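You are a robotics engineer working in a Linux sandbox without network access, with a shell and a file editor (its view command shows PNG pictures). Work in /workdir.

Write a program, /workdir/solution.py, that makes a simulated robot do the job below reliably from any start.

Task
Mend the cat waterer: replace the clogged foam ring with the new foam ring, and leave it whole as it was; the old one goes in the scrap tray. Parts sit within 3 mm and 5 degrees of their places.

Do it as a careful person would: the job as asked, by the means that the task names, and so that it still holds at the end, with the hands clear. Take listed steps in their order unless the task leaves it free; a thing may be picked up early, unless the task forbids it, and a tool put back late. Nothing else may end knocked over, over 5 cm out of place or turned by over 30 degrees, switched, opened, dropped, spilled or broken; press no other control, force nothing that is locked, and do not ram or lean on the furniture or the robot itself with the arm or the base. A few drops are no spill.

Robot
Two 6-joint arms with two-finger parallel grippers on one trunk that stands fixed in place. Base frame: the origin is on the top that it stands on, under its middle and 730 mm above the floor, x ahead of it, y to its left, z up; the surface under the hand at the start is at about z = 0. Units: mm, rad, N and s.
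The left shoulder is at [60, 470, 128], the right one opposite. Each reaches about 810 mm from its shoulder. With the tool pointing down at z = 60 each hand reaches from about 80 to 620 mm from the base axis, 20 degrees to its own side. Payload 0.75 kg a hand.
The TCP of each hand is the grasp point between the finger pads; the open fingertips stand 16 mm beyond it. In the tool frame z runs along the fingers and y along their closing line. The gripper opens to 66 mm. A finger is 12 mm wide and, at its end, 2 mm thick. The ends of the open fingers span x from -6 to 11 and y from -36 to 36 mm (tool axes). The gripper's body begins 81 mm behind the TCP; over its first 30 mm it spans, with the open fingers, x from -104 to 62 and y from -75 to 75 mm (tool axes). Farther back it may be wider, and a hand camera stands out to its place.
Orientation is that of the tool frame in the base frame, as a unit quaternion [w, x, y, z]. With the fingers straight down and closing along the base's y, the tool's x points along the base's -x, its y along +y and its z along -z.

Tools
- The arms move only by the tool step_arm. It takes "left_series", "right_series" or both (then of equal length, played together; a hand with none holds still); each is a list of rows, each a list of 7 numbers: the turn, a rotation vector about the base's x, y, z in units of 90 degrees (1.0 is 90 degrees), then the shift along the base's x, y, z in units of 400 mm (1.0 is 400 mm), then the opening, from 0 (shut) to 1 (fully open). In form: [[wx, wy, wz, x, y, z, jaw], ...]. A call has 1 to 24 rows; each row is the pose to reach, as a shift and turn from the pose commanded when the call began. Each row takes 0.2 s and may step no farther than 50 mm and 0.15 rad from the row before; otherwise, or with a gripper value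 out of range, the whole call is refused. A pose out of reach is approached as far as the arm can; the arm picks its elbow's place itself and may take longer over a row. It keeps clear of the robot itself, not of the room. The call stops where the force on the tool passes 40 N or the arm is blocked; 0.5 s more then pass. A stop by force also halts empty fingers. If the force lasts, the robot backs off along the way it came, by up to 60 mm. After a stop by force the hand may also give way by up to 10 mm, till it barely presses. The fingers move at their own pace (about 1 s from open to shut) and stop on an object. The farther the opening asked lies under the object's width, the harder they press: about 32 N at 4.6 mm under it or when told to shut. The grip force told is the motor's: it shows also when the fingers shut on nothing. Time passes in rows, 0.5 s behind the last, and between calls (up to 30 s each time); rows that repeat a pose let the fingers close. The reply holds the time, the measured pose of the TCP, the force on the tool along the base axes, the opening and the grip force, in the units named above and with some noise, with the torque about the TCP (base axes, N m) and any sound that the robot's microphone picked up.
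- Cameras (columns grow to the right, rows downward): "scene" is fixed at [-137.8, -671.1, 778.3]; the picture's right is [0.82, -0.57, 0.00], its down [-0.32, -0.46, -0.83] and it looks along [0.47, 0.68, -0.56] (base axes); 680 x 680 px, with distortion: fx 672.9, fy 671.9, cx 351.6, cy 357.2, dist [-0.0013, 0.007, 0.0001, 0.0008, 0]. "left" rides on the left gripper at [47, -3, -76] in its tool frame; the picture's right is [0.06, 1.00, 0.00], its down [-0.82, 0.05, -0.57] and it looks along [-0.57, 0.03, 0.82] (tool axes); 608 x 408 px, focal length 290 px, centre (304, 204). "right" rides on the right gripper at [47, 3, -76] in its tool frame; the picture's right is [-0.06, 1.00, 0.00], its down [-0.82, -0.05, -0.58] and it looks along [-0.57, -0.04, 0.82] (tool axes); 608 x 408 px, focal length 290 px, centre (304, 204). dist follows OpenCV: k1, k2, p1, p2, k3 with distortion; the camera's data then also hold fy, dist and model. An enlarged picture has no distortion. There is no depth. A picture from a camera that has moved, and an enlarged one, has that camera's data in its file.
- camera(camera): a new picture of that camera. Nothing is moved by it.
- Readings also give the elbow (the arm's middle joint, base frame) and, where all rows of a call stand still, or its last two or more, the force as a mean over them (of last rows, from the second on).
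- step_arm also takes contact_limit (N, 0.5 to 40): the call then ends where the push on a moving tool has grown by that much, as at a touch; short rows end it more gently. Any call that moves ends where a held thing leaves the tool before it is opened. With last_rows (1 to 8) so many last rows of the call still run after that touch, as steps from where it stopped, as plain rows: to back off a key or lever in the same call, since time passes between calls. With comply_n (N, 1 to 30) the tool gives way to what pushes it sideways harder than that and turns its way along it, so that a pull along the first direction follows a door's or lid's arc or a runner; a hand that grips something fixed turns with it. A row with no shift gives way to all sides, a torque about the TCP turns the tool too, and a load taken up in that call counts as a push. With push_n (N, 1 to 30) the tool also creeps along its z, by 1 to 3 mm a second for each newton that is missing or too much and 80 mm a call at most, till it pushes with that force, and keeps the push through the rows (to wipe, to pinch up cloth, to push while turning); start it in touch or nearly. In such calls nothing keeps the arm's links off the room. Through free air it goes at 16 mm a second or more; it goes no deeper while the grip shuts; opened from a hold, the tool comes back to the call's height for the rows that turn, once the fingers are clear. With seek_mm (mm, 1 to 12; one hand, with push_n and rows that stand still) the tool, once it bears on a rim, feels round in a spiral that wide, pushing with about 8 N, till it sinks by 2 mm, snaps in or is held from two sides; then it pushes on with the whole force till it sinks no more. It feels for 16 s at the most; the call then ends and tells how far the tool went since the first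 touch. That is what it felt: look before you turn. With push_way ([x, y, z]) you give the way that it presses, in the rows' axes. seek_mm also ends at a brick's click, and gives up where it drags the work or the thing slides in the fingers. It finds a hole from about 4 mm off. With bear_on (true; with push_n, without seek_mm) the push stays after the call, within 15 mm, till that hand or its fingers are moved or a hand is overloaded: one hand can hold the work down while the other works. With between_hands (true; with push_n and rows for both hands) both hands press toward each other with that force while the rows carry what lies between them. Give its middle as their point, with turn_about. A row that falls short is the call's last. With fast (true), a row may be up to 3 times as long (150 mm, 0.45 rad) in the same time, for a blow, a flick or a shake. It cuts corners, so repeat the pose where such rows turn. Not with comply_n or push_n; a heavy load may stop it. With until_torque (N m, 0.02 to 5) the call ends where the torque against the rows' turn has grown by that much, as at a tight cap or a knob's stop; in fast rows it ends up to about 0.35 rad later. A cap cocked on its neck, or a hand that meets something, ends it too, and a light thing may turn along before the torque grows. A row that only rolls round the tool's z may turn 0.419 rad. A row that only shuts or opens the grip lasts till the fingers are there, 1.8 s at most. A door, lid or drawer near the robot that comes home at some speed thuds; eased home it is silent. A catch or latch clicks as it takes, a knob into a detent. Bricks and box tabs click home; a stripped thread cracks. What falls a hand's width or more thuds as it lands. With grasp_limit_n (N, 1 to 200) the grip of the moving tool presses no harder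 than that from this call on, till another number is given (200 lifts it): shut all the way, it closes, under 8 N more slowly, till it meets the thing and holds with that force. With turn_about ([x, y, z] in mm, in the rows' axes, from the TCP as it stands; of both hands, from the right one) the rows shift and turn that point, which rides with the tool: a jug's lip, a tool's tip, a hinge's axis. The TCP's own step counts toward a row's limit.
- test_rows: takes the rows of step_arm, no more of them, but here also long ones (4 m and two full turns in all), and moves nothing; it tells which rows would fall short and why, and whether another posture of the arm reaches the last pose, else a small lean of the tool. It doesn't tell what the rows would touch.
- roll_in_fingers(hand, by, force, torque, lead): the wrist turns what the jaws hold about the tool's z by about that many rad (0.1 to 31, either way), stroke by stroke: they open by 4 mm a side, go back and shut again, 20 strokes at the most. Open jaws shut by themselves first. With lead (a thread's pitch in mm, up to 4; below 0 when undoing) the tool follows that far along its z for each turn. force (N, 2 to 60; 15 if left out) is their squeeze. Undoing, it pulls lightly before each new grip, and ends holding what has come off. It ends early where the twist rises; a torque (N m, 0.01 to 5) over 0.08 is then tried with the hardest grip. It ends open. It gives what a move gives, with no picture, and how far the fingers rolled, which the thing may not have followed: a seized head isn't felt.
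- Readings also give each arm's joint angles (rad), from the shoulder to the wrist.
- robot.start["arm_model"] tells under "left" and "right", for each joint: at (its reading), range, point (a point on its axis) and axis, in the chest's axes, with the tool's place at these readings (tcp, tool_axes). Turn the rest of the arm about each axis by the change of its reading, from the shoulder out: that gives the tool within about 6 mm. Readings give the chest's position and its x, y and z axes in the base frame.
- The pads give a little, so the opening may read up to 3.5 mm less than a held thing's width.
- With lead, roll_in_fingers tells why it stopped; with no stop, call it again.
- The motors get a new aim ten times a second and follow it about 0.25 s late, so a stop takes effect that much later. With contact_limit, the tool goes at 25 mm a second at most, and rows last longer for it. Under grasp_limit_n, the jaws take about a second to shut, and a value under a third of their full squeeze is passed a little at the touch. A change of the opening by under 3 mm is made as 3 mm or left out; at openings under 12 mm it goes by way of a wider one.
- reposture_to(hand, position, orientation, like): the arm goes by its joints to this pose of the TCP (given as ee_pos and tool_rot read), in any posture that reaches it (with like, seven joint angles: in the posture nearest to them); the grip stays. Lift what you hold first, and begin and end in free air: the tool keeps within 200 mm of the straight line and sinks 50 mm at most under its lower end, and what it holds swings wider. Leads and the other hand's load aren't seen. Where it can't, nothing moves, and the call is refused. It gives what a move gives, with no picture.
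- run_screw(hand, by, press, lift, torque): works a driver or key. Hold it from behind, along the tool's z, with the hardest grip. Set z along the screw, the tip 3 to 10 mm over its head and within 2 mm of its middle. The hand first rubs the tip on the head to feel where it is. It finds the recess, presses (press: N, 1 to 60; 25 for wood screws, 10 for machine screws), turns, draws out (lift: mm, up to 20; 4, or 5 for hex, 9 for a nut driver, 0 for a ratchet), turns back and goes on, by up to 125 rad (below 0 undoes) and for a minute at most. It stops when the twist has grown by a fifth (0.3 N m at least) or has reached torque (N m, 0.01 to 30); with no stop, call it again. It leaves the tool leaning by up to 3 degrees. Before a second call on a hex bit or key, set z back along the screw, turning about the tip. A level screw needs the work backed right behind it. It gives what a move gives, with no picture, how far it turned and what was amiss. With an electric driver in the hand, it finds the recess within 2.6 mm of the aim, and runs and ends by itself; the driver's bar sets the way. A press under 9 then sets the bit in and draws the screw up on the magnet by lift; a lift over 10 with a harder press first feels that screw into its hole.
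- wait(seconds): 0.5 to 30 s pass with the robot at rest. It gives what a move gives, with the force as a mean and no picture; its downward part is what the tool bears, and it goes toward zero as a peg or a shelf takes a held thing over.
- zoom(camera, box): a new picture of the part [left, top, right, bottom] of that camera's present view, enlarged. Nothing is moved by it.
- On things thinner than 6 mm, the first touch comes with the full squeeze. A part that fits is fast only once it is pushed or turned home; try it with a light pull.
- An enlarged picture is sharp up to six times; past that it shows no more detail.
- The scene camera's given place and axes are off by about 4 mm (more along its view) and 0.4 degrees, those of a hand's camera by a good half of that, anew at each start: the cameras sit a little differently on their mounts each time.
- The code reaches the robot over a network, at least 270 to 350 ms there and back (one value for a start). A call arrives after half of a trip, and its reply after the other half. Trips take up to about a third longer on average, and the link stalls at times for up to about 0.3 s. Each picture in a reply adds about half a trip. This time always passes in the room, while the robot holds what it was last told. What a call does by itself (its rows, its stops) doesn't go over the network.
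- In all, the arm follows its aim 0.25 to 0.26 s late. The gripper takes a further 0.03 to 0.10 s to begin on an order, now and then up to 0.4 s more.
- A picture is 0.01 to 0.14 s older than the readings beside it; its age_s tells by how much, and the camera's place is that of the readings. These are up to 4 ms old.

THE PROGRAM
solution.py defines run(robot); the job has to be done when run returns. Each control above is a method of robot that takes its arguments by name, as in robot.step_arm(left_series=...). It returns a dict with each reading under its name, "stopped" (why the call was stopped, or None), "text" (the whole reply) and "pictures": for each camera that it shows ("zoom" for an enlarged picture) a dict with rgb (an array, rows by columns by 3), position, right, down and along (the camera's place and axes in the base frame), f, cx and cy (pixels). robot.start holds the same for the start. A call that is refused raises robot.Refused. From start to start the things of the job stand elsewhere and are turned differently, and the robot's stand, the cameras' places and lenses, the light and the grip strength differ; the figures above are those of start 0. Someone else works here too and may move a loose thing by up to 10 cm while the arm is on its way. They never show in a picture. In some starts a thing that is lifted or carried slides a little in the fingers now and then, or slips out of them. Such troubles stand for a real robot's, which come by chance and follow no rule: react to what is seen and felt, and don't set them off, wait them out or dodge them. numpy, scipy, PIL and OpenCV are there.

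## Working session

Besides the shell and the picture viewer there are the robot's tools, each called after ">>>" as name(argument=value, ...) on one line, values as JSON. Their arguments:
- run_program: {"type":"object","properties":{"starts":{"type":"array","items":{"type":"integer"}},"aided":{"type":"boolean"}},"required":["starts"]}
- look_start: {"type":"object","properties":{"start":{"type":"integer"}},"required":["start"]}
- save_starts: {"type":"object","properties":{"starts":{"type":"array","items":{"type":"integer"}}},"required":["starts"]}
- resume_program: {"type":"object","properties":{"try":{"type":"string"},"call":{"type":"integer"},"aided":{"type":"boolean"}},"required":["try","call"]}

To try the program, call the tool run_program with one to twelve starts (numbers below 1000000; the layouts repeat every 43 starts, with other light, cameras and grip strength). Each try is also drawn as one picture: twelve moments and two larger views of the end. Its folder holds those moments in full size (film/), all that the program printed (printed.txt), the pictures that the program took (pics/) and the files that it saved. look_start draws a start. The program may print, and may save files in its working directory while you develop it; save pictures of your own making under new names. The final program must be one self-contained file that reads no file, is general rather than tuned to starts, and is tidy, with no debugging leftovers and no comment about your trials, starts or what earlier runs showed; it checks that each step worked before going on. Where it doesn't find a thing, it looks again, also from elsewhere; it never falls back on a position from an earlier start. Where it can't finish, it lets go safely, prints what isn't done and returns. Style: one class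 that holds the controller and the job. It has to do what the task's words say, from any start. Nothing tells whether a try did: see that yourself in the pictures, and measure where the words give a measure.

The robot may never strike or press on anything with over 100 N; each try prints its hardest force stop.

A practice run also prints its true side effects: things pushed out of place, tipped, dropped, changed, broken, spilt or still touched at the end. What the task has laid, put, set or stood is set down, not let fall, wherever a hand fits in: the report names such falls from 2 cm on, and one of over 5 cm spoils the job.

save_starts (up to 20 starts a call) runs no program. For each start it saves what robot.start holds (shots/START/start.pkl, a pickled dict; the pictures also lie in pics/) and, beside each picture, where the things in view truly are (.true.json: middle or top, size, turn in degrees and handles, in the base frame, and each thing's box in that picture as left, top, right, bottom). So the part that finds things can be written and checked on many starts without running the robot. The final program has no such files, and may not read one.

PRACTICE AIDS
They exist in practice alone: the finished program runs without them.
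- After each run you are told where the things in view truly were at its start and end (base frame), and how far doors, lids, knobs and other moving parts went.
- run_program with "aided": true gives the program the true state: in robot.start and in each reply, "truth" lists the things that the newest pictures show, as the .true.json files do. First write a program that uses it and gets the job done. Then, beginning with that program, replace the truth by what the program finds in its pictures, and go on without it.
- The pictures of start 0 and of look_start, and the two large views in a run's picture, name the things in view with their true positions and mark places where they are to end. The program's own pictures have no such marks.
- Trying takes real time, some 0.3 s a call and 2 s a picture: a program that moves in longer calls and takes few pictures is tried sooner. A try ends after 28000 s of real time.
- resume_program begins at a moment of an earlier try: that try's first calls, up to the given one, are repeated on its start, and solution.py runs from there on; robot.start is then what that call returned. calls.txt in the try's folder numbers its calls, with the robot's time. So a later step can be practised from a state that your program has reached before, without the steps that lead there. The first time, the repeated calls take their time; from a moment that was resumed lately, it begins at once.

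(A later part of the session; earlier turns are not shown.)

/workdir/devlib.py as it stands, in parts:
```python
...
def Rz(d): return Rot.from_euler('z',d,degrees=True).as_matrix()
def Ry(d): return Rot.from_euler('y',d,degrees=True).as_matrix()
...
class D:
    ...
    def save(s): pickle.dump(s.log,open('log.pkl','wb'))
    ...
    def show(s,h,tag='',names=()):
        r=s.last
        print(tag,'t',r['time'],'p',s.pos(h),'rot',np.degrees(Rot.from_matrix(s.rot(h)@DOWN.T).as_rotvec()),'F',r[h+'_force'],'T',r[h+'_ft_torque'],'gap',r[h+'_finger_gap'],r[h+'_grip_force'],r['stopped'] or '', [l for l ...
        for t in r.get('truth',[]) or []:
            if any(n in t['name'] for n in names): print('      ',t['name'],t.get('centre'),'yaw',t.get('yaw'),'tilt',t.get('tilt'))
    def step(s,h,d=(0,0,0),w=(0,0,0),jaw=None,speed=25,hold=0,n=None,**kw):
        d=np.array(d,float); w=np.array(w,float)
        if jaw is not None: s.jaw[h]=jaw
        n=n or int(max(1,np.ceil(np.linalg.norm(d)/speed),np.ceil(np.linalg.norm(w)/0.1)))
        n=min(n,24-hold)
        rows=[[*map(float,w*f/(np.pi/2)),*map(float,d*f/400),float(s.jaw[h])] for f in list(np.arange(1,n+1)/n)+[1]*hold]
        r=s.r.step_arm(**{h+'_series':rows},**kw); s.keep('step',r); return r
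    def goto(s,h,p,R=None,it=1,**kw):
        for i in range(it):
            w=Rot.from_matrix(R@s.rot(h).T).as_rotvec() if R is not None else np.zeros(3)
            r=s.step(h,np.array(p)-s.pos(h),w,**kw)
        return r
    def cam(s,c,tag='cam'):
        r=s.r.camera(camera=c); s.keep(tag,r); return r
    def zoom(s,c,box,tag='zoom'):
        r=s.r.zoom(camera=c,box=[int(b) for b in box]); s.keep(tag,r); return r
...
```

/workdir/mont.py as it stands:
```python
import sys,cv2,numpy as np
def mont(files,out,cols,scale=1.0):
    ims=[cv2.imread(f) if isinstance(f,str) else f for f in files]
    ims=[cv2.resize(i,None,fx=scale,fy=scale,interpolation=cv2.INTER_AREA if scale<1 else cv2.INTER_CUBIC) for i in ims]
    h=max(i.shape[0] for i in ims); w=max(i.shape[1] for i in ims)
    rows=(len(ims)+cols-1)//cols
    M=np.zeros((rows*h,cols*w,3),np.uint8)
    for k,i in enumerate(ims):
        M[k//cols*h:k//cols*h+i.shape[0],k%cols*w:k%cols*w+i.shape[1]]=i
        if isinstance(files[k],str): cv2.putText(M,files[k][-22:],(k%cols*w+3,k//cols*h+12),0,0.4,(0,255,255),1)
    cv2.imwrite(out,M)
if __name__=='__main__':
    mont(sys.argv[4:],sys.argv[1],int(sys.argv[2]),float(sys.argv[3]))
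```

View /workdir/m.png

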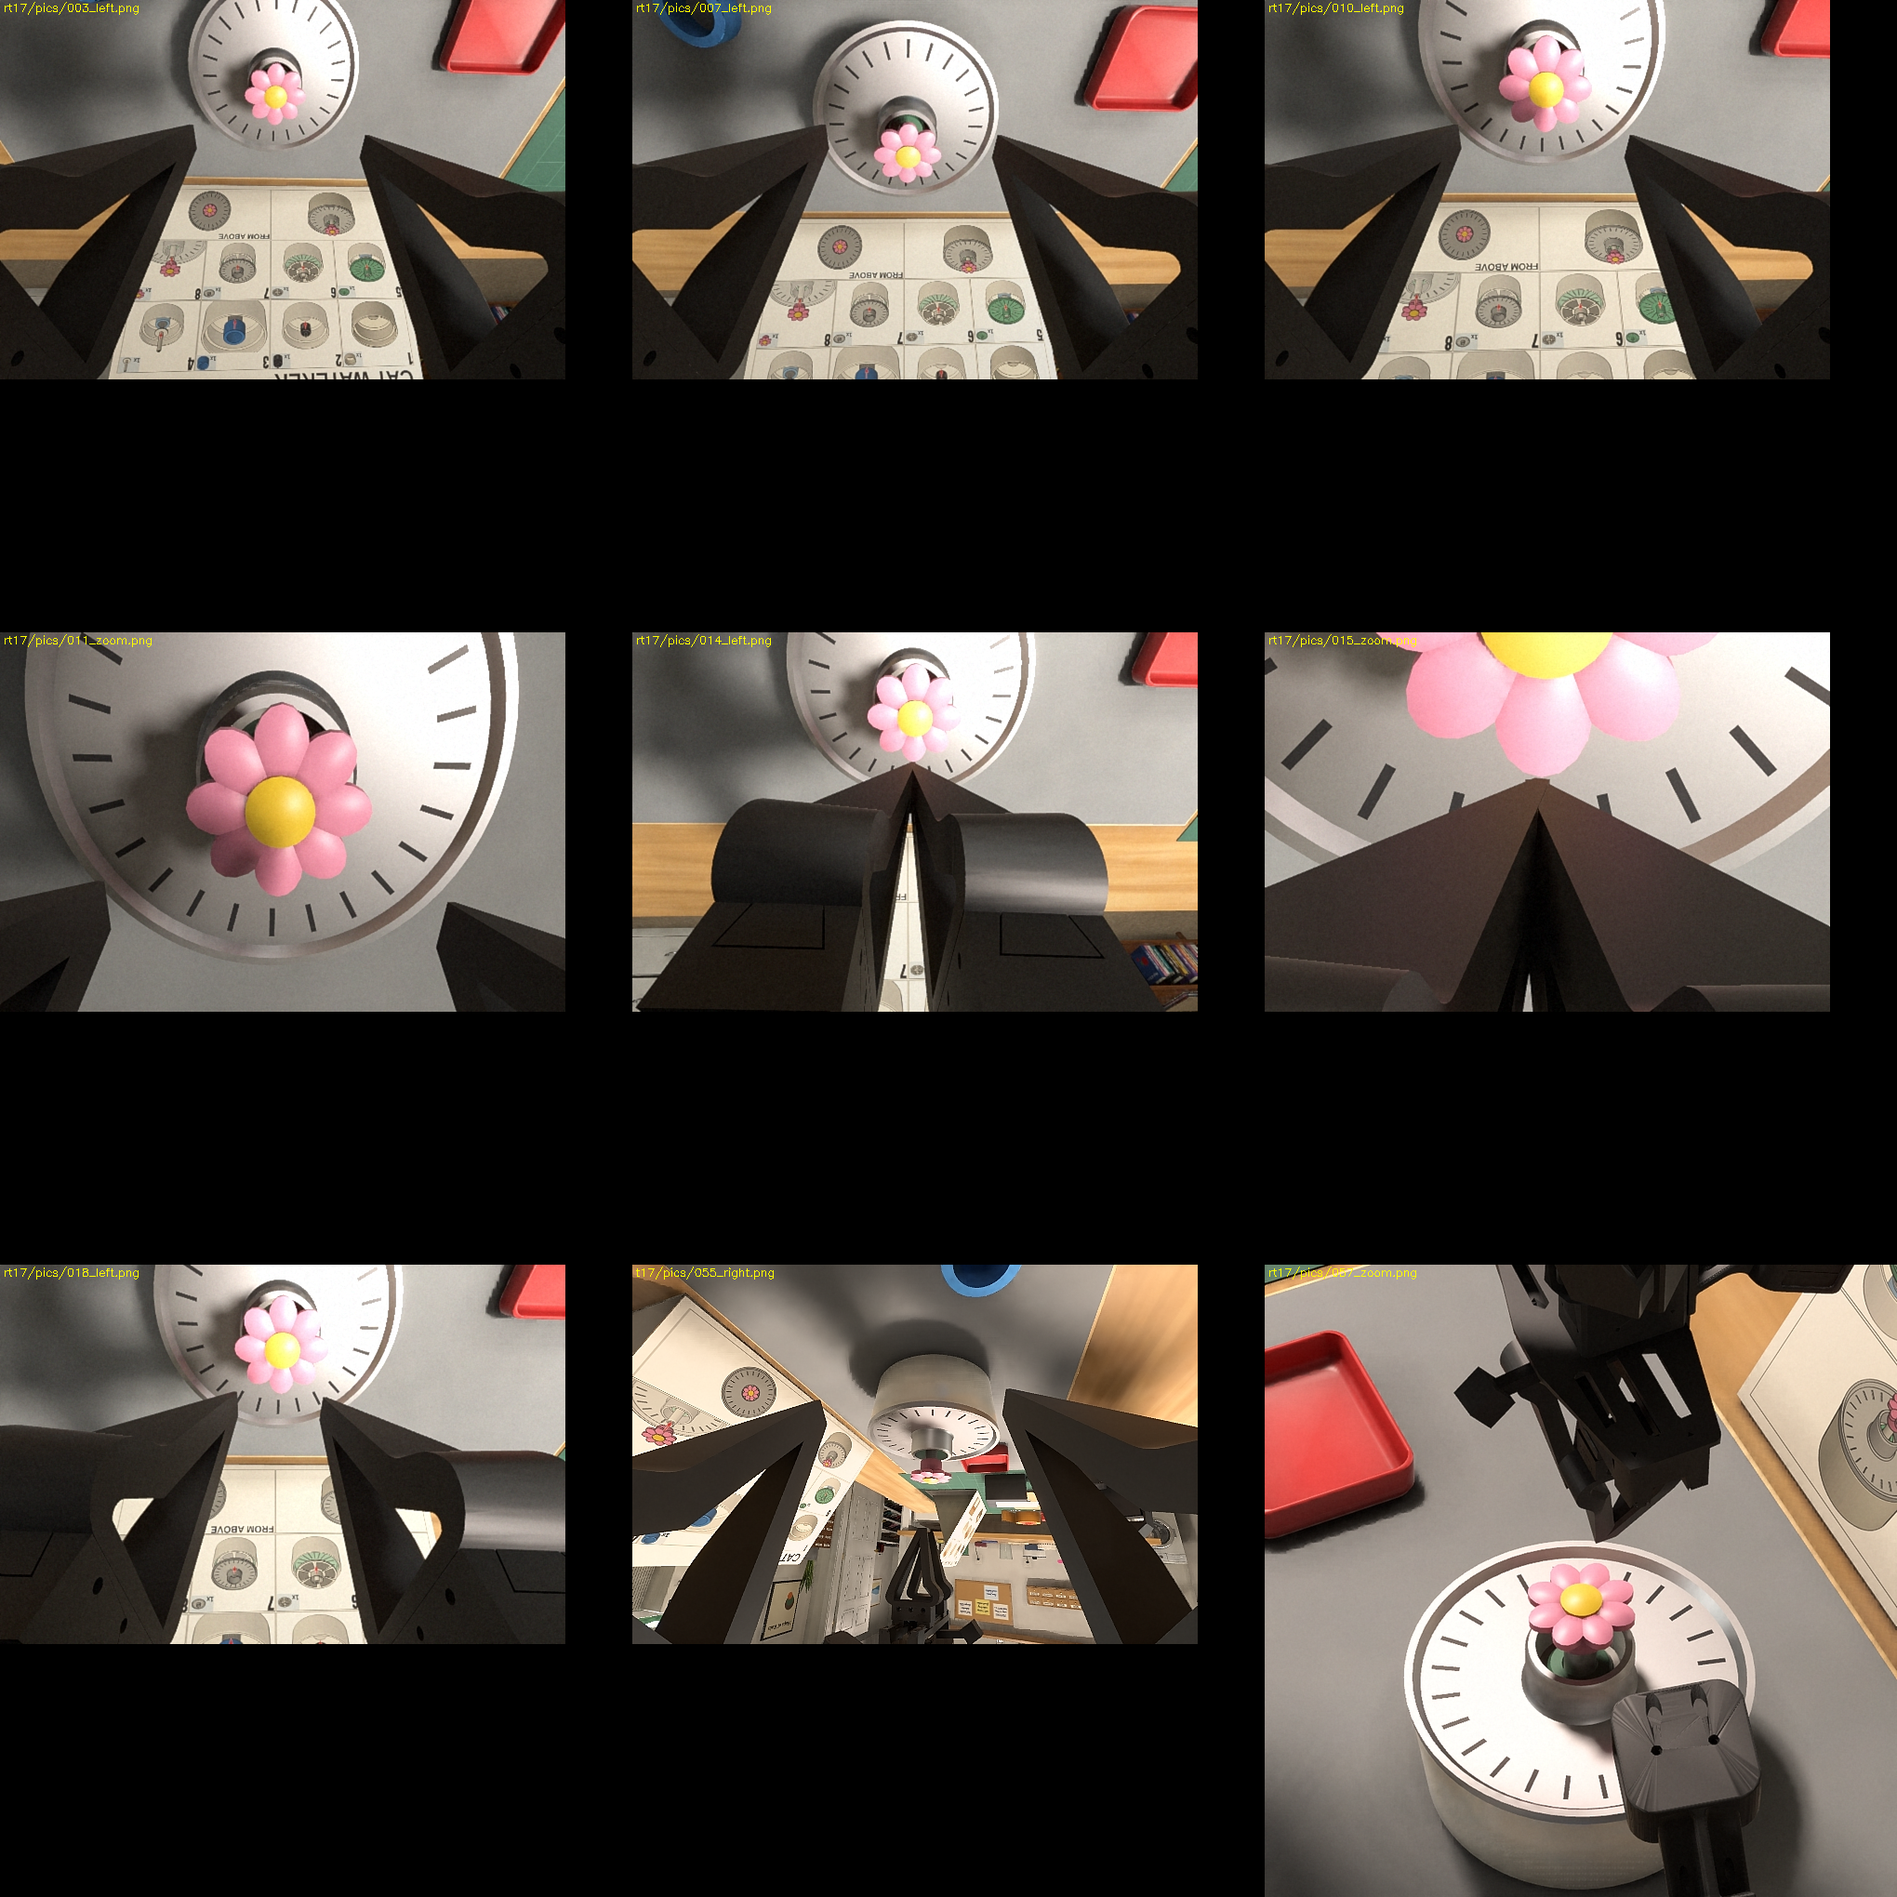

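```bash
cd /workdir; cat > an.py <<'E'
import numpy as np, cv2, pickle, json, glob
from scipy.spatial.transform import Rotation as Rot
from scipy.optimize import least_squares
np.set_printoptions(precision=2,suppress=True,linewidth=200)
DOWN=np.diag([-1.,1,-1])
def orth(M):
    u,_,vt=np.linalg.svd(M); return u@vt
class Cam:
    def __init__(s,p):
        s.rgb=p['rgb']; s.t=np.array(p['position'],float); s.R=orth(np.array([p['right'],p['down'],p['along']]).T); s.f=p['f']; s.c=np.array([p['cx'],p['cy']])
    def moved(s,x):
        import copy; c=copy.copy(s); c.t=s.t+x[:3]; c.R=Rot.from_rotvec(x[3:6]).as_matrix()@s.R; return c
    def proj(s,X):
        d=(np.array(X)-s.t)@s.R; return d[...,:2]/d[...,2:]*s.f+s.c-0.5
    def ray(s,uv):
        uv=np.array(uv,float); return np.concatenate([(uv+0.5-s.c)/s.f,np.ones(uv.shape[:-1]+(1,))],-1)@s.R.T
    def onz(s,uv,z):
        r=s.ray(uv); return s.t+r*((z-s.t[2])/r[...,2:])
def load(f):
    p=json.load(open(f[:-4]+'.json')); p['rgb']=cv2.imread(f)[...,::-1].copy(); return Cam(p)
def toolR(r,h):
    q=r[h+'_tool_rot']; return Rot.from_quat([q[1],q[2],q[3],q[0]]).as_matrix()
def slots(c):
    g=cv2.cvtColor(c.rgb,cv2.COLOR_RGB2GRAY).astype(np.float32)
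    k=int(c.f/290*7)|1
    bg=cv2.morphologyEx(cv2.GaussianBlur(g,(0,0),0.7),cv2.MORPH_CLOSE,np.ones((k,k),np.uint8))
    d=1-g/(bg+1)
    n,l,st,ce=cv2.connectedComponentsWithStats((d>0.25).astype(np.uint8))
    out=[]
    for i in range(1,n):
        if 8<st[i,4]<3000:
            m=cv2.dilate((l==i).astype(np.uint8),np.ones((3,3)))>0
            y,x=np.nonzero(m); w=np.clip(d[m],0,1); out.append([x@w/w.sum(),y@w/w.sum(),st[i,4]])
    return np.array(out)
def yellow(c):
    hsv=cv2.cvtColor(c.rgb,cv2.COLOR_RGB2HSV); m=((hsv[...,0]>18)&(hsv[...,0]<35)&(hsv[...,1]>130)).astype(np.uint8)
    n,l,st,ce=cv2.connectedComponentsWithStats(m); return st[1:],ce[1:]
E
python3 - <<'E'
from an import *
c=load('runs/005_start17/pics/057_zoom.png')
S=slots(c); P=c.onz(S[:,:2],77)[:,:2]; r=np.linalg.norm(P-[360,150],axis=1); k=(r>55)&(r<80)&(S[:,2]>80)
print(np.c_[r,np.degrees(np.arctan2(*(P-[360,150]).T[::-1])),S[:,2]][k].T)
for f in ['003_left','007_left','010_left','011_zoom','055_right']:
    c=load(f'runs/005_start17/pics/{f}.png'); st,ce=yellow(c); i=np.argmin(np.linalg.norm(ce-c.proj([360,150,143]),axis=1)+1e3*(st[:,4]<15))
    print(f,ce[i],c.proj([360,150,143]),c.onz(ce[i],143))
E
```

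```text
[[  64.29   67.65   68.79   57.09   67.39   68.78   67.09   68.67   66.84   68.58   68.31   67.98   67.81   67.47   67.12   66.87   66.7 ]
 [  90.65   30.96  105.11   42.23   15.94  119.82    0.86  134.54  -14.28  149.29  164.1   178.98 -166.08 -151.06 -135.97 -120.83 -105.62]
 [ 165.    124.    124.    127.    129.    123.    135.    129.    137.    127.    127.    132.    141.    140.    141.    144.    141.  ]]
003_left [293.56 104.94] [302.73 114.89] [352.48 142.25 143.  ]
007_left [290.53 169.45] [299.72 180.48] [351.36 142.98 143.  ]
010_left [298.12  98.01] [310.58 105.96] [356.35 143.31 143.  ]
011_zoom [299.76 193.61] [317.69 212.4 ] [355.53 145.06 143.  ]
055_right [375.19 367.44] [334.   225.14] [ 179.3  -668.56  143.  ]
```

```bash
cd /workdir; cat >> an.py <<'E'
def pnp_top(c,C=(360,150),rs=68,zs=77,zf=143.5,verbose=True):
    C=np.array(C,float); a=np.radians(np.arange(24)*15); M=np.c_[C[0]+rs*np.cos(a),C[1]+rs*np.sin(a),np.full(24,zs)]
    S=slots(c)[:,:2]; P=c.onz(S,zs)[:,:2]
    best=None
    for dx in np.arange(-40,41,2):
        for dy in np.arange(-40,41,2):
            sc=np.exp(-(np.linalg.norm(P-C-[dx,dy],axis=1)-rs)**2/8).sum()
            if best is None or sc>best[0]: best=(sc,dx,dy)
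    x=np.array([-best[1],-best[2],0,0,0,0.])
    st,ce=yellow(c); i=np.argmin(np.linalg.norm(ce-c.moved(x).proj([*C,zf]),axis=1)+1e3*(st[:,4]<15)); Y=ce[i]
    for tol in (7,4,2,1.2):
        Q=c.moved(x).onz(S,zs); D=np.linalg.norm(Q[None]-M[:,None],axis=2); j=D.argmin(1); k=D.min(1)<tol
        f=lambda x:np.r_[(c.moved(x).proj(M[k])-S[j[k]]).ravel(),c.moved(x).proj([*C,zf])-Y]
        o=least_squares(f,x,loss='soft_l1',f_scale=0.3,x_scale=[1,1,1,.005,.005,.005]); x=o.x
    if verbose: print('n',k.sum(),'rms %.2f'%np.sqrt(np.mean(o.fun**2)),'dcam',x[:3],'drot',np.degrees(x[3:]),end=' ')
    return x
E
python3 - <<'E'
from an import *
L=pickle.load(open('runs/005_start17/log.pkl','rb'))
for zs in (77,80):
  for tag,r in L:
    for n,p in r.get('pictures',{}).items():
        if n in('left','zoom') and p['position'][2]<400 and p['f']<700:
            c=Cam(p); x=pnp_top(c,zs=zs); tcp=np.array(r['left_ee_pos']); print('dTCP',c.t+x[:3]+Rot.from_rotvec(x[3:]).apply(tcp-c.t)-tcp, tcp)
# joint friction
m=L[0][1]['arm_model']['left']
for tag,r in L[8:42]:
    if tag=='step': print(np.array(r['left_joint angles'])[[0,1,3,4,5,6]]*1000)
E
```

```text
n 21 rms 0.27 dcam [-2.42  2.69  2.05] drot [ 1.39 -1.95 -1.11] dTCP [0.21 3.57 3.79] [329.9 150.  300.5]
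n 22 rms 0.87 dcam [-3.52  0.49  0.6 ] drot [ 1.9  -2.3  -1.73] dTCP [-0.38  1.51  2.69] [299.3 149.6 249. ]
n 17 rms 0.42 dcam [-1.8   5.58  1.24] drot [ 1.01 -1.76 -2.15] dTCP [0.62 5.12 2.75] [360.9 147.9 220.4]
n 17 rms 1.21 dcam [-4.26  0.47  0.13] drot [ 2.18 -2.38 -1.85] dTCP [-1.03  1.75  2.27] [360.9 147.9 220.4]
n 11 rms 0.35 dcam [-4.   15.59 -0.03] drot [-1.22 -2.4  -2.76] dTCP [-0.82 11.67  1.99] [363.  147.5 220.3]
n 15 rms 0.43 dcam [-2.75 12.6   0.82] drot [-0.56 -2.06 -2.57] dTCP [0.01 9.7  2.54] [363.1 147.7 220.3]
n 21 rms 0.23 dcam [-4.03  2.01  4.41] drot [ 1.51 -2.26 -1.09] dTCP [-1.    3.07  6.43] [329.9 150.  300.5]
n 22 rms 0.76 dcam [-3.67  0.39  3.51] drot [ 1.92 -2.34 -1.72] dTCP [-0.49  1.44  5.63] [299.3 149.6 249. ]
n 17 rms 0.38 dcam [-4.11  5.51  3.46] drot [ 1.02 -2.35 -2.12] dTCP [-0.94  5.08  5.48] [360.9 147.9 220.4]
n 17 rms 0.63 dcam [-4.38  0.24  3.08] drot [ 2.23 -2.41 -1.84] dTCP [-1.11  1.6   5.25] [360.9 147.9 220.4]
n 11 rms 0.39 dcam [-6.78 16.09  2.03] drot [-1.32 -3.13 -2.78] dTCP [-2.67 12.    4.69] [363.  147.5 220.3]
n 15 rms 0.40 dcam [-5.2  12.95  3.02] drot [-0.63 -2.68 -2.58] dTCP [-1.65  9.94  5.29] [363.1 147.7 220.3]
[ 817.  281. 1222.    3. 1634.  817.]
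[ 815.  283. 1220.    2. 1627.  815.]
[ 815.  283. 1220.    2. 1627.  815.]
[ 815.  283. 1220.    2. 1630.  815.]
[ 815.  283. 1220.    2. 1630.  815.]
[ 813.  283. 1225.    2. 1630.  813.]
[ 812.  283. 1230.    2. 1630.  812.]
[ 812.  283. 1230.    2. 1630.  812.]
[ 810.  283. 1237.    2. 1628.  810.]
[ 808.  283. 1241.    2. 1627.  808.]
[ 806.  283. 1246.    2. 1625.  806.]
[ 806.  283. 1246.    2. 1625.  806.]
[ 806.  283. 1246.    2. 1625.  806.]
[ 806.  283. 1246.    2. 1625.  806.]
[ 806.  283. 1241.    2. 1625.  806.]
[ 810.  283. 1241.    2. 1625.  810.]
[ 810.  283. 1239.    2. 1625.  810.]
[ 810.  283. 1234.    2. 1627.  810.]
[ 812.  283. 1229.    2. 1628.  812.]
[ 813.  283. 1220.    2. 1635.  813.]
[ 813.  283. 1211.    2. 1642.  813.]
[ 813.  283. 1204.    2. 1649.  813.]
[ 813.  283. 1196.    2. 1656.  813.]
[ 813.  283. 1190.    2. 1663.  813.]
[ 813.  283. 1182.    2. 1670.  813.]
[ 813.  283. 1182.    2. 1670.  813.]
[ 813.  283. 1183.    2. 1663.  813.]
[ 813.  283. 1192.    2. 1656.  813.]
[ 813.  283. 1194.    2. 1653.  813.]
```

```bash
cd /workdir; cat > exp.py <<'E'
def run(robot):
    d=D(robot); h='left'
    R=Rot.from_rotvec(np.radians([-1.9,2.3,1.7])).as_matrix()@DOWN
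    off=np.array([0.5,-1.5,-3])
    d.goto('right',[330,-70,110],Rz(80)@Ry(-50)@DOWN,it=2); d.show('right','r')
    d.cam('right')
    def side(z=100,mm=100):
        p=d.rp; q=np.array([360,150,z])-p['position']; zz=q@p['along']; u,v=p['cx']+p['f']*(q@p['right'])/zz, p['cy']+p['f']*(q@p['down'])/zz; k=mm*p['f']/zz
        d.zoom('right',[u-k,v-k*.67,u+k,v+k*.67],'side')
    d.rp=d.log[-1][1]['pictures']['right']
    side(100,110)
    d.goto(h,off+[360,150,200],R,it=2); d.show(h,'above')
    d.goto(h,off+[360,150,170],R,it=2); d.show(h,'above'); d.cam(h)
    d.step(h,[0,0,-28],speed=8); d.show(h,'down'); d.cam(h); side(130,60)
    d.step(h,jaw=0,hold=6,grasp_limit_n=15); d.show(h,'shut'); d.cam(h);side(130,60)
    for k in range(5):
        d.step(h,[0,0,4],speed=2,hold=2); d.show(h,'up')
    d.step(h,[0,0,25],speed=5,hold=2); d.show(h,'up'); d.cam(h); side(140,60)
    d.show(h,'',['flower','riser','steel','filter'])
    print([(t['name'],t.get('centre'),t.get('tilt')) for t in d.log[-1][1]['truth']])
    d.save()
E
cat devlib.py exp.py > solution.py
```

```text
(no output)
```

>>> run_program(starts=[17], aided=true)

```text
start 17: the program ran to its end; ended at 32 s after 23 calls; force stops 0; side effects: fo flower is still touched; picture: runs/006_start17/film.png
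truly, at the start (base frame, mm): new foam ring middle [277.0, -39.0, 25.0], turned 26.0 degrees; filter tray middle [360.0, 150.0, 77.0], turned -90.0 degrees; carbon filter middle [360.0, 150.0, 77.0], turned -90.0 degrees; steel top middle [360.0, 150.0, 91.0], turned -90.0 degrees; riser tube middle [360.0, 150.0, 90.0], turned -90.0 degrees; flower spout middle [360.0, 150.0, 131.0], turned -90.0 degrees; scrap top [310.0, 420.0, 13.0], turned -90.0 degrees; red shorts middle [304.0, -429.0, 34.0], its own corners (two of the hem, then the upper outer ends) [[258.0, -419.0, 1.0], [267.0, -548.0, 1.0], [371.0, -547.0, 5.0], [397.0, -399.0, 2.0]], the middle of its top edge [324.0, -505.0, 1.0], 18% lying open; scrap tray middle [310.0, 420.0, 22.0], turned -90.0 degrees; waterer basin middle [360.0, 150.0, 44.0], turned -90.0 degrees; grey project board middle [360.0, 150.0, 5.0], turned -90.0 degrees; address label middle [240.0, 660.0, 77.0], turned -90.0 degrees
truly, at the end (base frame, mm): new foam ring middle [277.0, -39.0, 25.0], turned 26.0 degrees; filter tray middle [359.0, 151.0, 77.0], turned -89.0 degrees; carbon filter middle [359.0, 151.0, 77.0], turned -89.0 degrees; steel top middle [359.0, 151.0, 91.0], turned -89.0 degrees; riser tube middle [359.0, 151.0, 90.0], turned -89.0 degrees; flower spout middle [360.0, 149.0, 162.0], turned -90.0 degrees; scrap top [310.0, 420.0, 13.0], turned -90.0 degrees; waterer basin middle [359.0, 151.0, 44.0], turned -89.0 degrees; grey project board middle [360.0, 150.0, 5.0], turned -90.0 degrees; cat waterer leaflet middle [657.0, 150.0, 133.0], turned -90.0 degrees; scrap tray middle [310.0, 420.0, 22.0], turned -90.0 degrees; red shorts middle [304.0, -429.0, 34.0], its own corners (two of the hem, then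 the upper outer ends) [[258.0, -419.0, 1.0], [267.0, -548.0, 1.0], [371.0, -547.0, 5.0], [397.0, -399.0, 2.0]], the middle of its top edge [324.0, -505.0, 1.0], 18% lying open
r t 5.6 p [331.5 -69.2 109.8] rot [ 34.9 -41.3  74.2] F [-3.3, -2.0, 0.4] T [0.0, -0.04, -0.07] gap 66.0 0.0  
above t 10.6 p [360.2 147.8 196. ] rot [-1.9  2.2  1.6] F [-1.9, 2.5, -1.0] T [0.07, 0.0, -0.02] gap 66.0 0.1  
above t 12.9 p [360.7 148.6 166.1] rot [-2.1  2.4  1.6] F [0.6, -0.3, 1.9] T [0.07, 0.03, 0.02] gap 66.0 0.0  
down t 15.1 p [360.8 148.4 139. ] rot [-2.1  2.4  1.7] F [0.5, 0.0, 0.7] T [0.05, 0.06, -0.01] gap 66.0 0.0  
shut t 19.3 p [361.1 150.3 136.5] rot [-1.7  2.6  1.8] F [-1.1, 1.9, 4.0] T [0.01, -0.04, -0.02] gap 49.1 14.4  
up t 22.1 p [360.8 150.4 136.5] rot [-1.7  2.8  1.7] F [-1.7, 2.1, -1.7] T [-0.18, -0.14, -0.02] gap 49.1 13.9  
up t 23.7 p [360.2 150.3 136.4] rot [-1.5  3.2  1.8] F [-2.3, 2.8, -8.2] T [-0.41, -0.17, 0.1] gap 49.1 13.4  
up t 25.4 p [359.8 150.9 139.6] rot [-1.3  3.4  1.8] F [-1.9, 2.9, -0.7] T [-0.03, -0.06, -0.01] gap 49.1 14.1  ['heard: pop']
up t 27.1 p [359.9 150.5 143.1] rot [-1.1  3.6  1.8] F [-2.1, 2.4, -0.9] T [-0.05, 0.0, 0.0] gap 49.1 13.5  
up t 28.8 p [360.1 150.5 145.9] rot [-1.   3.7  1.8] F [-3.0, 2.4, -1.8] T [-0.05, -0.03, -0.02] gap 49.1 13.6  
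up t 31.0 p [361.2 149.5 167.1] rot [-0.8  4.   1.9] F [-0.8, 1.0, -1.9] T [-0.06, -0.04, -0.02] gap 49.1 13.0  
 t 31.0 p [361.2 149.5 167.1] rot [-0.8  4.   1.9] F [-0.8, 1.0, -1.9] T [-0.06, -0.04, -0.02] gap 49.1 13.0  
       filter tray [359.0, 151.0, 77.0] yaw -89.0 tilt 0
       carbon filter [359.0, 151.0, 77.0] yaw -89.0 tilt 0
       steel top [359.0, 151.0, 91.0] yaw -89.0 tilt 0
       riser tube [359.0, 151.0, 90.0] yaw -89.0 tilt 0
       flower spout [360.0, 149.0, 162.0] yaw -90.0 tilt 1
[('new foam ring', [277.0, -39.0, 25.0], 0), ('filter tray', [359.0, 151.0, 77.0], 0), ('carbon filter', [359.0, 151.0, 77.0], 0), ('steel top', [359.0, 151.0, 91.0], 0), ('riser tube', [359.0, 151.0, 90.0], 0), ('flower spout', [360.0, 149.0, 162.0], 1), ('scrap', None, None), ('waterer basin', [359.0, 151.0, 44.0], 0), ('grey project board', [360.0, 150.0, 5.0], 0), ('cat waterer leaflet', [657.0, 150.0, 133.0], 0), ('scrap tray', [310.0, 420.0, 22.0], 0), ('red shorts', [304.0, -429.0, 34.0], None)]
```

```bash
cd /workdir; python3 - <<'E'
import glob,cv2
from mont import mont
f=sorted(glob.glob('runs/006_start17/pics/*.png'))[3:]
print(f)
mont([f[1],f[4],f[6],f[8],f[5],f[7]],'m.png',3,0.85)
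E
```

```text
['runs/006_start17/pics/004_right.png', 'runs/006_start17/pics/005_zoom.png', 'runs/006_start17/pics/011_left.png', 'runs/006_start17/pics/013_left.png', 'runs/006_start17/pics/014_zoom.png', 'runs/006_start17/pics/017_left.png', 'runs/006_start17/pics/018_zoom.png', 'runs/006_start17/pics/027_left.png', 'runs/006_start17/pics/028_zoom.png']
```

View /workdir/m.png

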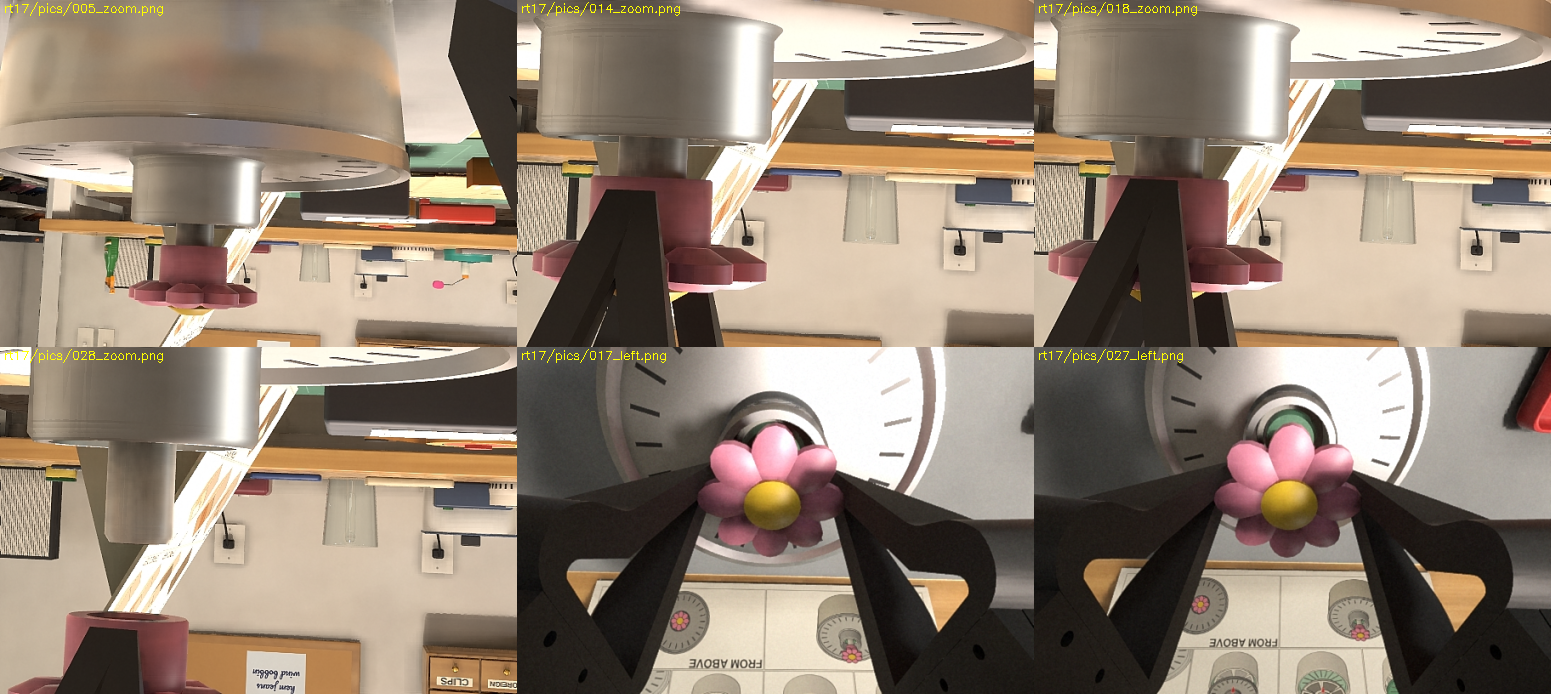

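```bash
cd /workdir; cat > exp.py <<'E'
def run(robot):
    d=D(robot); h='left'; d.jaw[h]=0
    R=Rot.from_rotvec(np.radians([-1.9,2.3,1.7])).as_matrix()@DOWN
    off=np.array([0.5,-0.5,0])
    def tr(*names):
        d.cam('left'); print('     ',[(t['name'],t.get('centre'),t.get('yaw'),t.get('tilt')) for t in d.log[-1][1]['truth'] if any(n in t['name'] for n in names)])
    def side(z=100,mm=100,xy=(360,150)):
        p=d.rp; q=np.array([*xy,z])-p['position']; zz=q@p['along']; u,v=p['cx']+p['f']*(q@p['right'])/zz-25, p['cy']+p['f']*(q@p['down'])/zz; k=mm*p['f']/zz
        d.zoom('right',[u-k,v-k*.67,u+k,v+k*.67],'side')
    d.rp=d.cam('right')['pictures']['right']
    def put(xy,z,zc,name,jaw=1):
        d.goto(h,[*xy,zc],R); d.goto(h,[*xy,z+12],R); d.show(h,'over')
        d.step(h,[0,0,-20],speed=2,contact_limit=4); d.show(h,'touch')
        d.step(h,jaw=jaw,hold=5); d.step(h,[0,0,40]); tr(name)
        d.goto(h,[xy[0]-40,xy[1],190],R,jaw=1); tr(name)
    def take(z,name,lift,grip=25):
        d.goto(h,off+[320,150,200],R); d.cam(h); d.zoom(h,[152,40,456,244])
        d.goto(h,off+[360,150,z+45],R); d.goto(h,off+[360,150,z+28],R); d.cam(h)
        d.step(h,[0,0,-28],speed=7,contact_limit=8); d.show(h,'down '+name)
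        d.step(h,jaw=0,hold=6,grasp_limit_n=grip); d.show(h,'shut'); d.cam(h)
        for k in range(5):
            d.step(h,[0,0,4],speed=2,hold=2); d.show(h,'up')
        d.step(h,[0,0,lift-20],speed=5,hold=2); d.show(h,'up'); tr(name,'basin','riser'); side(120,100)
    put((230,400),29,170,'flower')
    take(108,'steel',75)
    put((462,325),108-73+9,185,'steel')
    take(93,'carbon',85)
    d.save()
E
cat devlib.py exp.py > solution.py
```

```text
(no output)
```

>>> resume_program(try="runs/006_start17", call=23, aided=true)

```text
start 17: the program ran to its end; ended at 116 s after 51 calls; force stops 0; side effects: fo basin was pushed out of place; picture: runs/007_start17/film.png
truly, at the start (base frame, mm): new foam ring middle [277.0, -39.0, 25.0], turned 26.0 degrees; filter tray middle [360.0, 150.0, 77.0], turned -90.0 degrees; carbon filter middle [360.0, 150.0, 77.0], turned -90.0 degrees; steel top middle [360.0, 150.0, 91.0], turned -90.0 degrees; riser tube middle [360.0, 150.0, 90.0], turned -90.0 degrees; flower spout middle [360.0, 150.0, 131.0], turned -90.0 degrees; scrap top [310.0, 420.0, 13.0], turned -90.0 degrees; red shorts middle [304.0, -429.0, 34.0], its own corners (two of the hem, then the upper outer ends) [[258.0, -419.0, 1.0], [267.0, -548.0, 1.0], [371.0, -547.0, 5.0], [397.0, -399.0, 2.0]], the middle of its top edge [324.0, -505.0, 1.0], 18% lying open; scrap tray middle [310.0, 420.0, 22.0], turned -90.0 degrees; waterer basin middle [360.0, 150.0, 44.0], turned -90.0 degrees; grey project board middle [360.0, 150.0, 5.0], turned -90.0 degrees; address label middle [240.0, 660.0, 77.0], turned -90.0 degrees
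truly, at the end (base frame, mm): new foam ring middle [277.0, -39.0, 25.0], turned 26.0 degrees; filter tray middle [455.0, 327.0, 77.0], turned -91.0 degrees; carbon filter middle [456.0, 326.0, 77.0], turned -90.0 degrees; steel top middle [356.0, 150.0, 27.0], turned -92.0 degrees; riser tube middle [455.0, 327.0, 90.0], turned -90.0 degrees; flower spout middle [225.0, 405.0, 23.0], turned -91.0 degrees; scrap top [310.0, 420.0, 13.0], turned -90.0 degrees; grey project board middle [360.0, 150.0, 5.0], turned -90.0 degrees; waterer basin middle [455.0, 327.0, 44.0], turned -90.0 degrees; cat waterer leaflet middle [657.0, 150.0, 133.0], turned -90.0 degrees; scrap tray middle [310.0, 420.0, 22.0], turned -90.0 degrees; red shorts middle [304.0, -429.0, 34.0], its own corners (two of the hem, then the upper outer ends) [[258.0, -419.0, 1.0], [267.0, -548.0, 1.0], [371.0, -547.0, 5.0], [397.0, -399.0, 2.0]], the middle of its top edge [324.0, -505.0, 1.0], 18% lying open
1] rot [-1.6  2.6  1.5] F [-1.5, 3.0, -2.8] T [-0.07, -0.07, 0.0] gap 53.5 23.9  
up t 67.5 p [363.2 150.1 116.5] rot [-1.5  2.7  1.5] F [-1.6, 1.6, -2.6] T [-0.04, -0.11, -0.01] gap 53.5 23.5  
up t 69.2 p [363.2 150.2 118.9] rot [-1.4  3.   1.6] F [-1.4, 2.1, -2.4] T [-0.09, -0.01, -0.02] gap 53.5 23.5  
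up t 71.0 p [364.4 148.5 137.4] rot [-0.9  3.4  1.5] F [0.4, -0.3, -2.0] T [-0.02, -0.08, 0.01] gap 30.4 0.0 stopped in row 5 (left hand): the held thing left the tool; the commanded pose is now the measured one ['stopped in row 5 (left hand): the held thing left the tool; the commanded pose is now the measured one']
      [('steel top', [357.0, 150.0, 91.0], -89.0, 0), ('riser tube', [359.0, 151.0, 90.0], -89.0, 0), ('waterer basin', [359.0, 151.0, 44.0], -89.0, 0)]
over t 77.1 p [469.7 326.5 114.2] rot [-4.2 -5.   1.9] F [-2.8, 2.5, 34.3] T [0.26, 0.21, 0.12] gap 9.9 24.5  
touch t 78.6 p [469.7 326.6 114.5] rot [-4.4 -5.   2.1] F [0.0, -2.3, 0.8] T [0.23, -0.17, -0.03] gap 9.7 23.3 stopped in row 3 (left hand): the force on the tool changed by as much as was asked; the commanded pose now lies on the row's line, as far along as the tool got ["stopped in row 3 (left hand): the force on the tool changed by as much as was asked; the commanded pose now lies on the row's line, as far along as the tool got"]
      [('steel top', [462.0, 326.0, 112.0], -91.0, 7)]
      [('steel top', [420.0, 328.0, 160.0], -91.0, 4)]
down carbon t 99.0 p [361.7 150.6  91.6] rot [-1.8  2.3  1.9] F [-0.4, -0.5, -1.3] T [0.08, 0.01, 0.03] gap 35.9 0.0  
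shut t 102.3 p [361.6 150.6  91.1] rot [-1.9  2.4  1.6] F [-1.0, 1.9, -0.4] T [-0.03, 0.0, -0.01] gap 0.0 12.7  
up t 104.5 p [360.3 151.9  91.3] rot [-1.5  2.6  1.6] F [-2.1, 1.8, -1.0] T [-0.08, -0.01, 0.02] gap 0.0 12.5  
up t 106.2 p [360.5 152.   93.3] rot [-1.5  2.9  1.6] F [-1.9, 3.5, -0.2] T [-0.04, -0.06, 0.03] gap 0.0 12.2  
up t 107.8 p [360.4 151.9  96. ] rot [-1.3  3.1  1.6] F [-1.8, 2.4, -0.5] T [-0.05, -0.07, 0.0] gap 0.0 12.1  
up t 109.5 p [360.5 152.1  97.6] rot [-1.   3.2  1.6] F [-1.8, 1.2, -1.6] T [-0.06, -0.04, -0.02] gap 0.0 12.5  
up t 111.2 p [360.6 151.9 100.4] rot [-0.9  3.3  1.6] F [-0.8, 0.5, -1.5] T [-0.09, -0.04, 0.01] gap 0.0 12.7  
up t 115.1 p [362.3 150.8 156.2] rot [-0.1  4.2  1.7] F [-0.4, -0.6, -2.3] T [-0.08, -0.04, 0.02] gap 0.0 12.0  
      [('carbon filter', [456.0, 326.0, 77.0], -90.0, 0), ('riser tube', [455.0, 327.0, 90.0], -90.0, 0), ('waterer basin', [455.0, 327.0, 44.0], -90.0, 0)]
```

```bash
cd /workdir; sed -i "s/'left joints','right joints'))/'left joints','right joints','stopped'))/; s/r\['stopped'\] or ''/(r['stopped'] or '')[:70]/" devlib.py; head -16 runs/007_start17/printed.txt | cut -c1-170; ls runs/007_start17/pics/*.png | xargs -n1 basename | tr '\n' ' '; ls runs/007_start17/film| tr '\n' ' '
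```

```text
over t 38.0 p [227.3 402.5  46.6] rot [-2.5  1.5  1.7] F [-0.4, -0.5, 2.2] T [0.05, -0.01, -0.02] gap 49.1 13.6  
touch t 41.2 p [227.2 402.3  26.8] rot [-2.4  1.8  1.7] F [-1.5, 0.7, -0.6] T [-0.04, -0.05, 0.0] gap 49.1 13.7 stopped in row 10 (left hand): the force on the tool chang
      [('flower spout', [225.0, 405.0, 23.0], -91.0, 0)]
      [('flower spout', [225.0, 405.0, 23.0], -91.0, 0)]
down steel t 57.4 p [364.5 146.8 112.7] rot [-2.2  1.8  1.5] F [0.1, 0.5, 2.1] T [0.03, 0.02, -0.01] gap 66.0 0.2  
shut t 60.3 p [364.7 148.9 109.1] rot [-2.2  1.8  1.5] F [0.4, 0.3, 1.6] T [0.28, -0.02, -0.02] gap 53.5 23.7  
up t 62.5 p [363.7 149.3 109.1] rot [-2.1  2.2  1.6] F [-1.4, 2.0, -1.7] T [-0.16, -0.18, 0.04] gap 53.5 23.1  
up t 64.2 p [363.3 150.  111.2] rot [-1.7  2.5  1.5] F [-1.6, 2.3, -3.0] T [-0.04, -0.09, 0.0] gap 53.5 23.7  
up t 65.8 p [362.9 150.1 113.1] rot [-1.6  2.6  1.5] F [-1.5, 3.0, -2.8] T [-0.07, -0.07, 0.0] gap 53.5 23.9  
up t 67.5 p [363.2 150.1 116.5] rot [-1.5  2.7  1.5] F [-1.6, 1.6, -2.6] T [-0.04, -0.11, -0.01] gap 53.5 23.5  
up t 69.2 p [363.2 150.2 118.9] rot [-1.4  3.   1.6] F [-1.4, 2.1, -2.4] T [-0.09, -0.01, -0.02] gap 53.5 23.5  
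up t 71.0 p [364.4 148.5 137.4] rot [-0.9  3.4  1.5] F [0.4, -0.3, -2.0] T [-0.02, -0.08, 0.01] gap 30.4 0.0 stopped in row 5 (left hand): the held thing left the tool; t
      [('steel top', [357.0, 150.0, 91.0], -89.0, 0), ('riser tube', [359.0, 151.0, 90.0], -89.0, 0), ('waterer basin', [359.0, 151.0, 44.0], -89.0, 0)]
over t 77.1 p [469.7 326.5 114.2] rot [-4.2 -5.   1.9] F [-2.8, 2.5, 34.3] T [0.26, 0.21, 0.12] gap 9.9 24.5  
touch t 78.6 p [469.7 326.6 114.5] rot [-4.4 -5.   2.1] F [0.0, -2.3, 0.8] T [0.23, -0.17, -0.03] gap 9.7 23.3 stopped in row 3 (left hand): the force on the tool changed
      [('steel top', [462.0, 326.0, 112.0], -91.0, 7)]
029_zoom.png 030_right.png 038_left.png 040_left.png 043_left.png 044_zoom.png 047_left.png 051_left.png 060_left.png 061_zoom.png 069_left.png 071_left.png 074_left.png 075_zoom.png 078_left.png 082_left.png 091_left.png 092_zoom.png 00_0s.png 01_12s.png 02_19s.png 03_31s.png 04_44s.png 05_51s.png 06_62s.png 07_68s.png 08_86s.png 09_99s.png 10_104s.png 11_116s.png 
```

View /workdir/runs/007_start17/film.png

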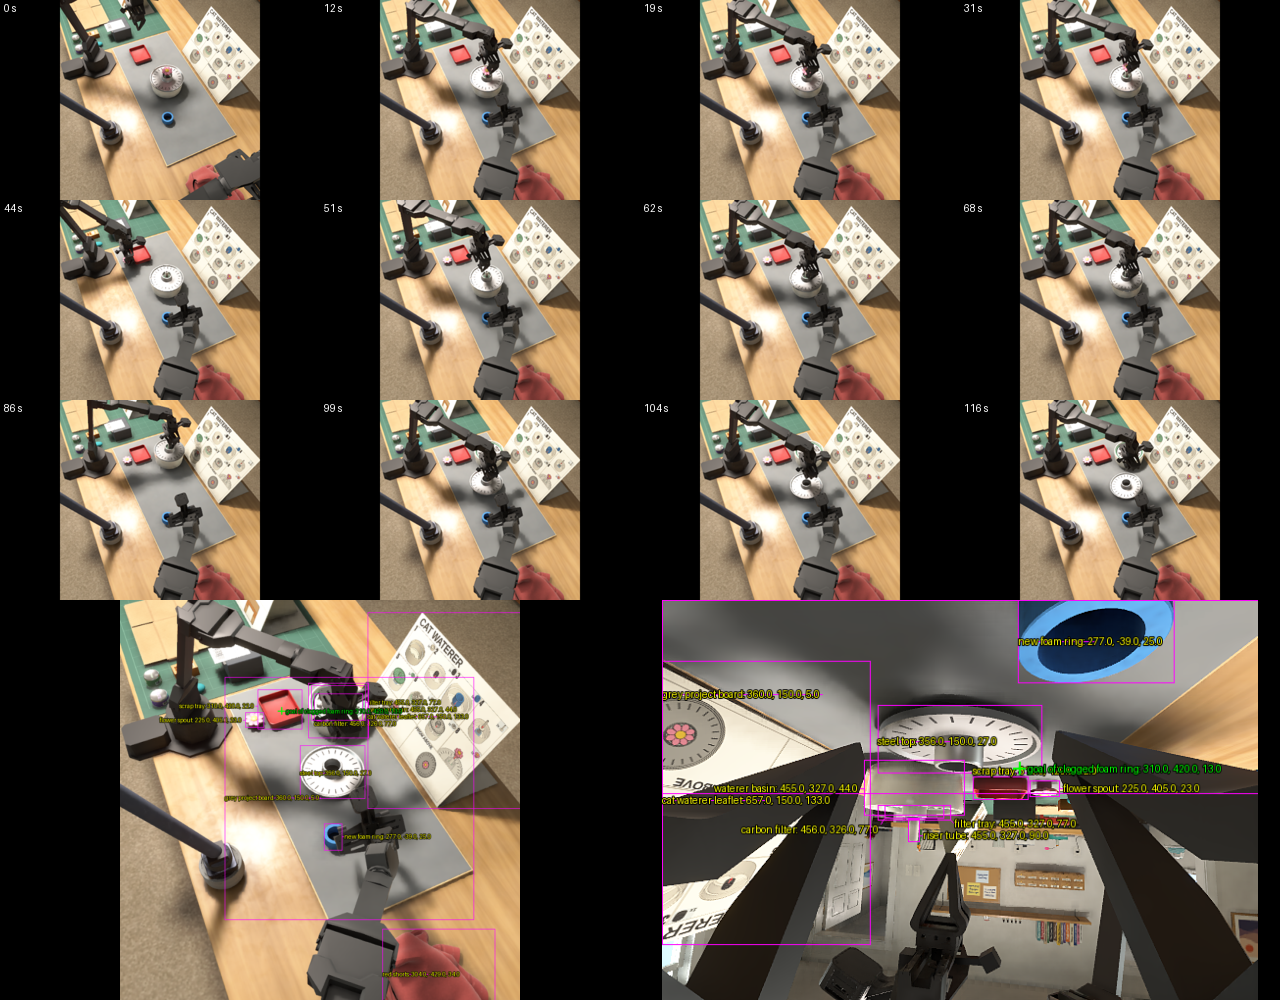

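```bash
cd /workdir; P=runs/007_start17/pics; python3 mont.py m.png 3 0.85 $P/{040_left,044_zoom,047_left,051_left,060_left,061_zoom}.png; cat runs/007_start17/calls.txt | sed -n 24,50p | tr '\n' ';'
```

```text
24 32.5 s camera;25 36.0 s step_arm;26 38.0 s step_arm;27 41.2 s step_arm;28 43.5 s step_arm;29 44.8 s step_arm;30 45.1 s camera;31 47.4 s step_arm;32 47.7 s camera;33 51.2 s step_arm;34 51.6 s camera;35 52.1 s zoom;36 53.8 s step_arm;37 54.9 s step_arm;38 55.2 s camera;39 57.4 s step_arm;40 60.3 s step_arm;41 60.6 s camera;42 62.5 s step_arm;43 64.2 s step_arm;44 65.8 s step_arm;45 67.5 s step_arm;46 69.2 s step_arm;47 71.0 s step_arm;48 71.4 s camera;49 71.9 s zoom;50 74.8 s step_arm;
```

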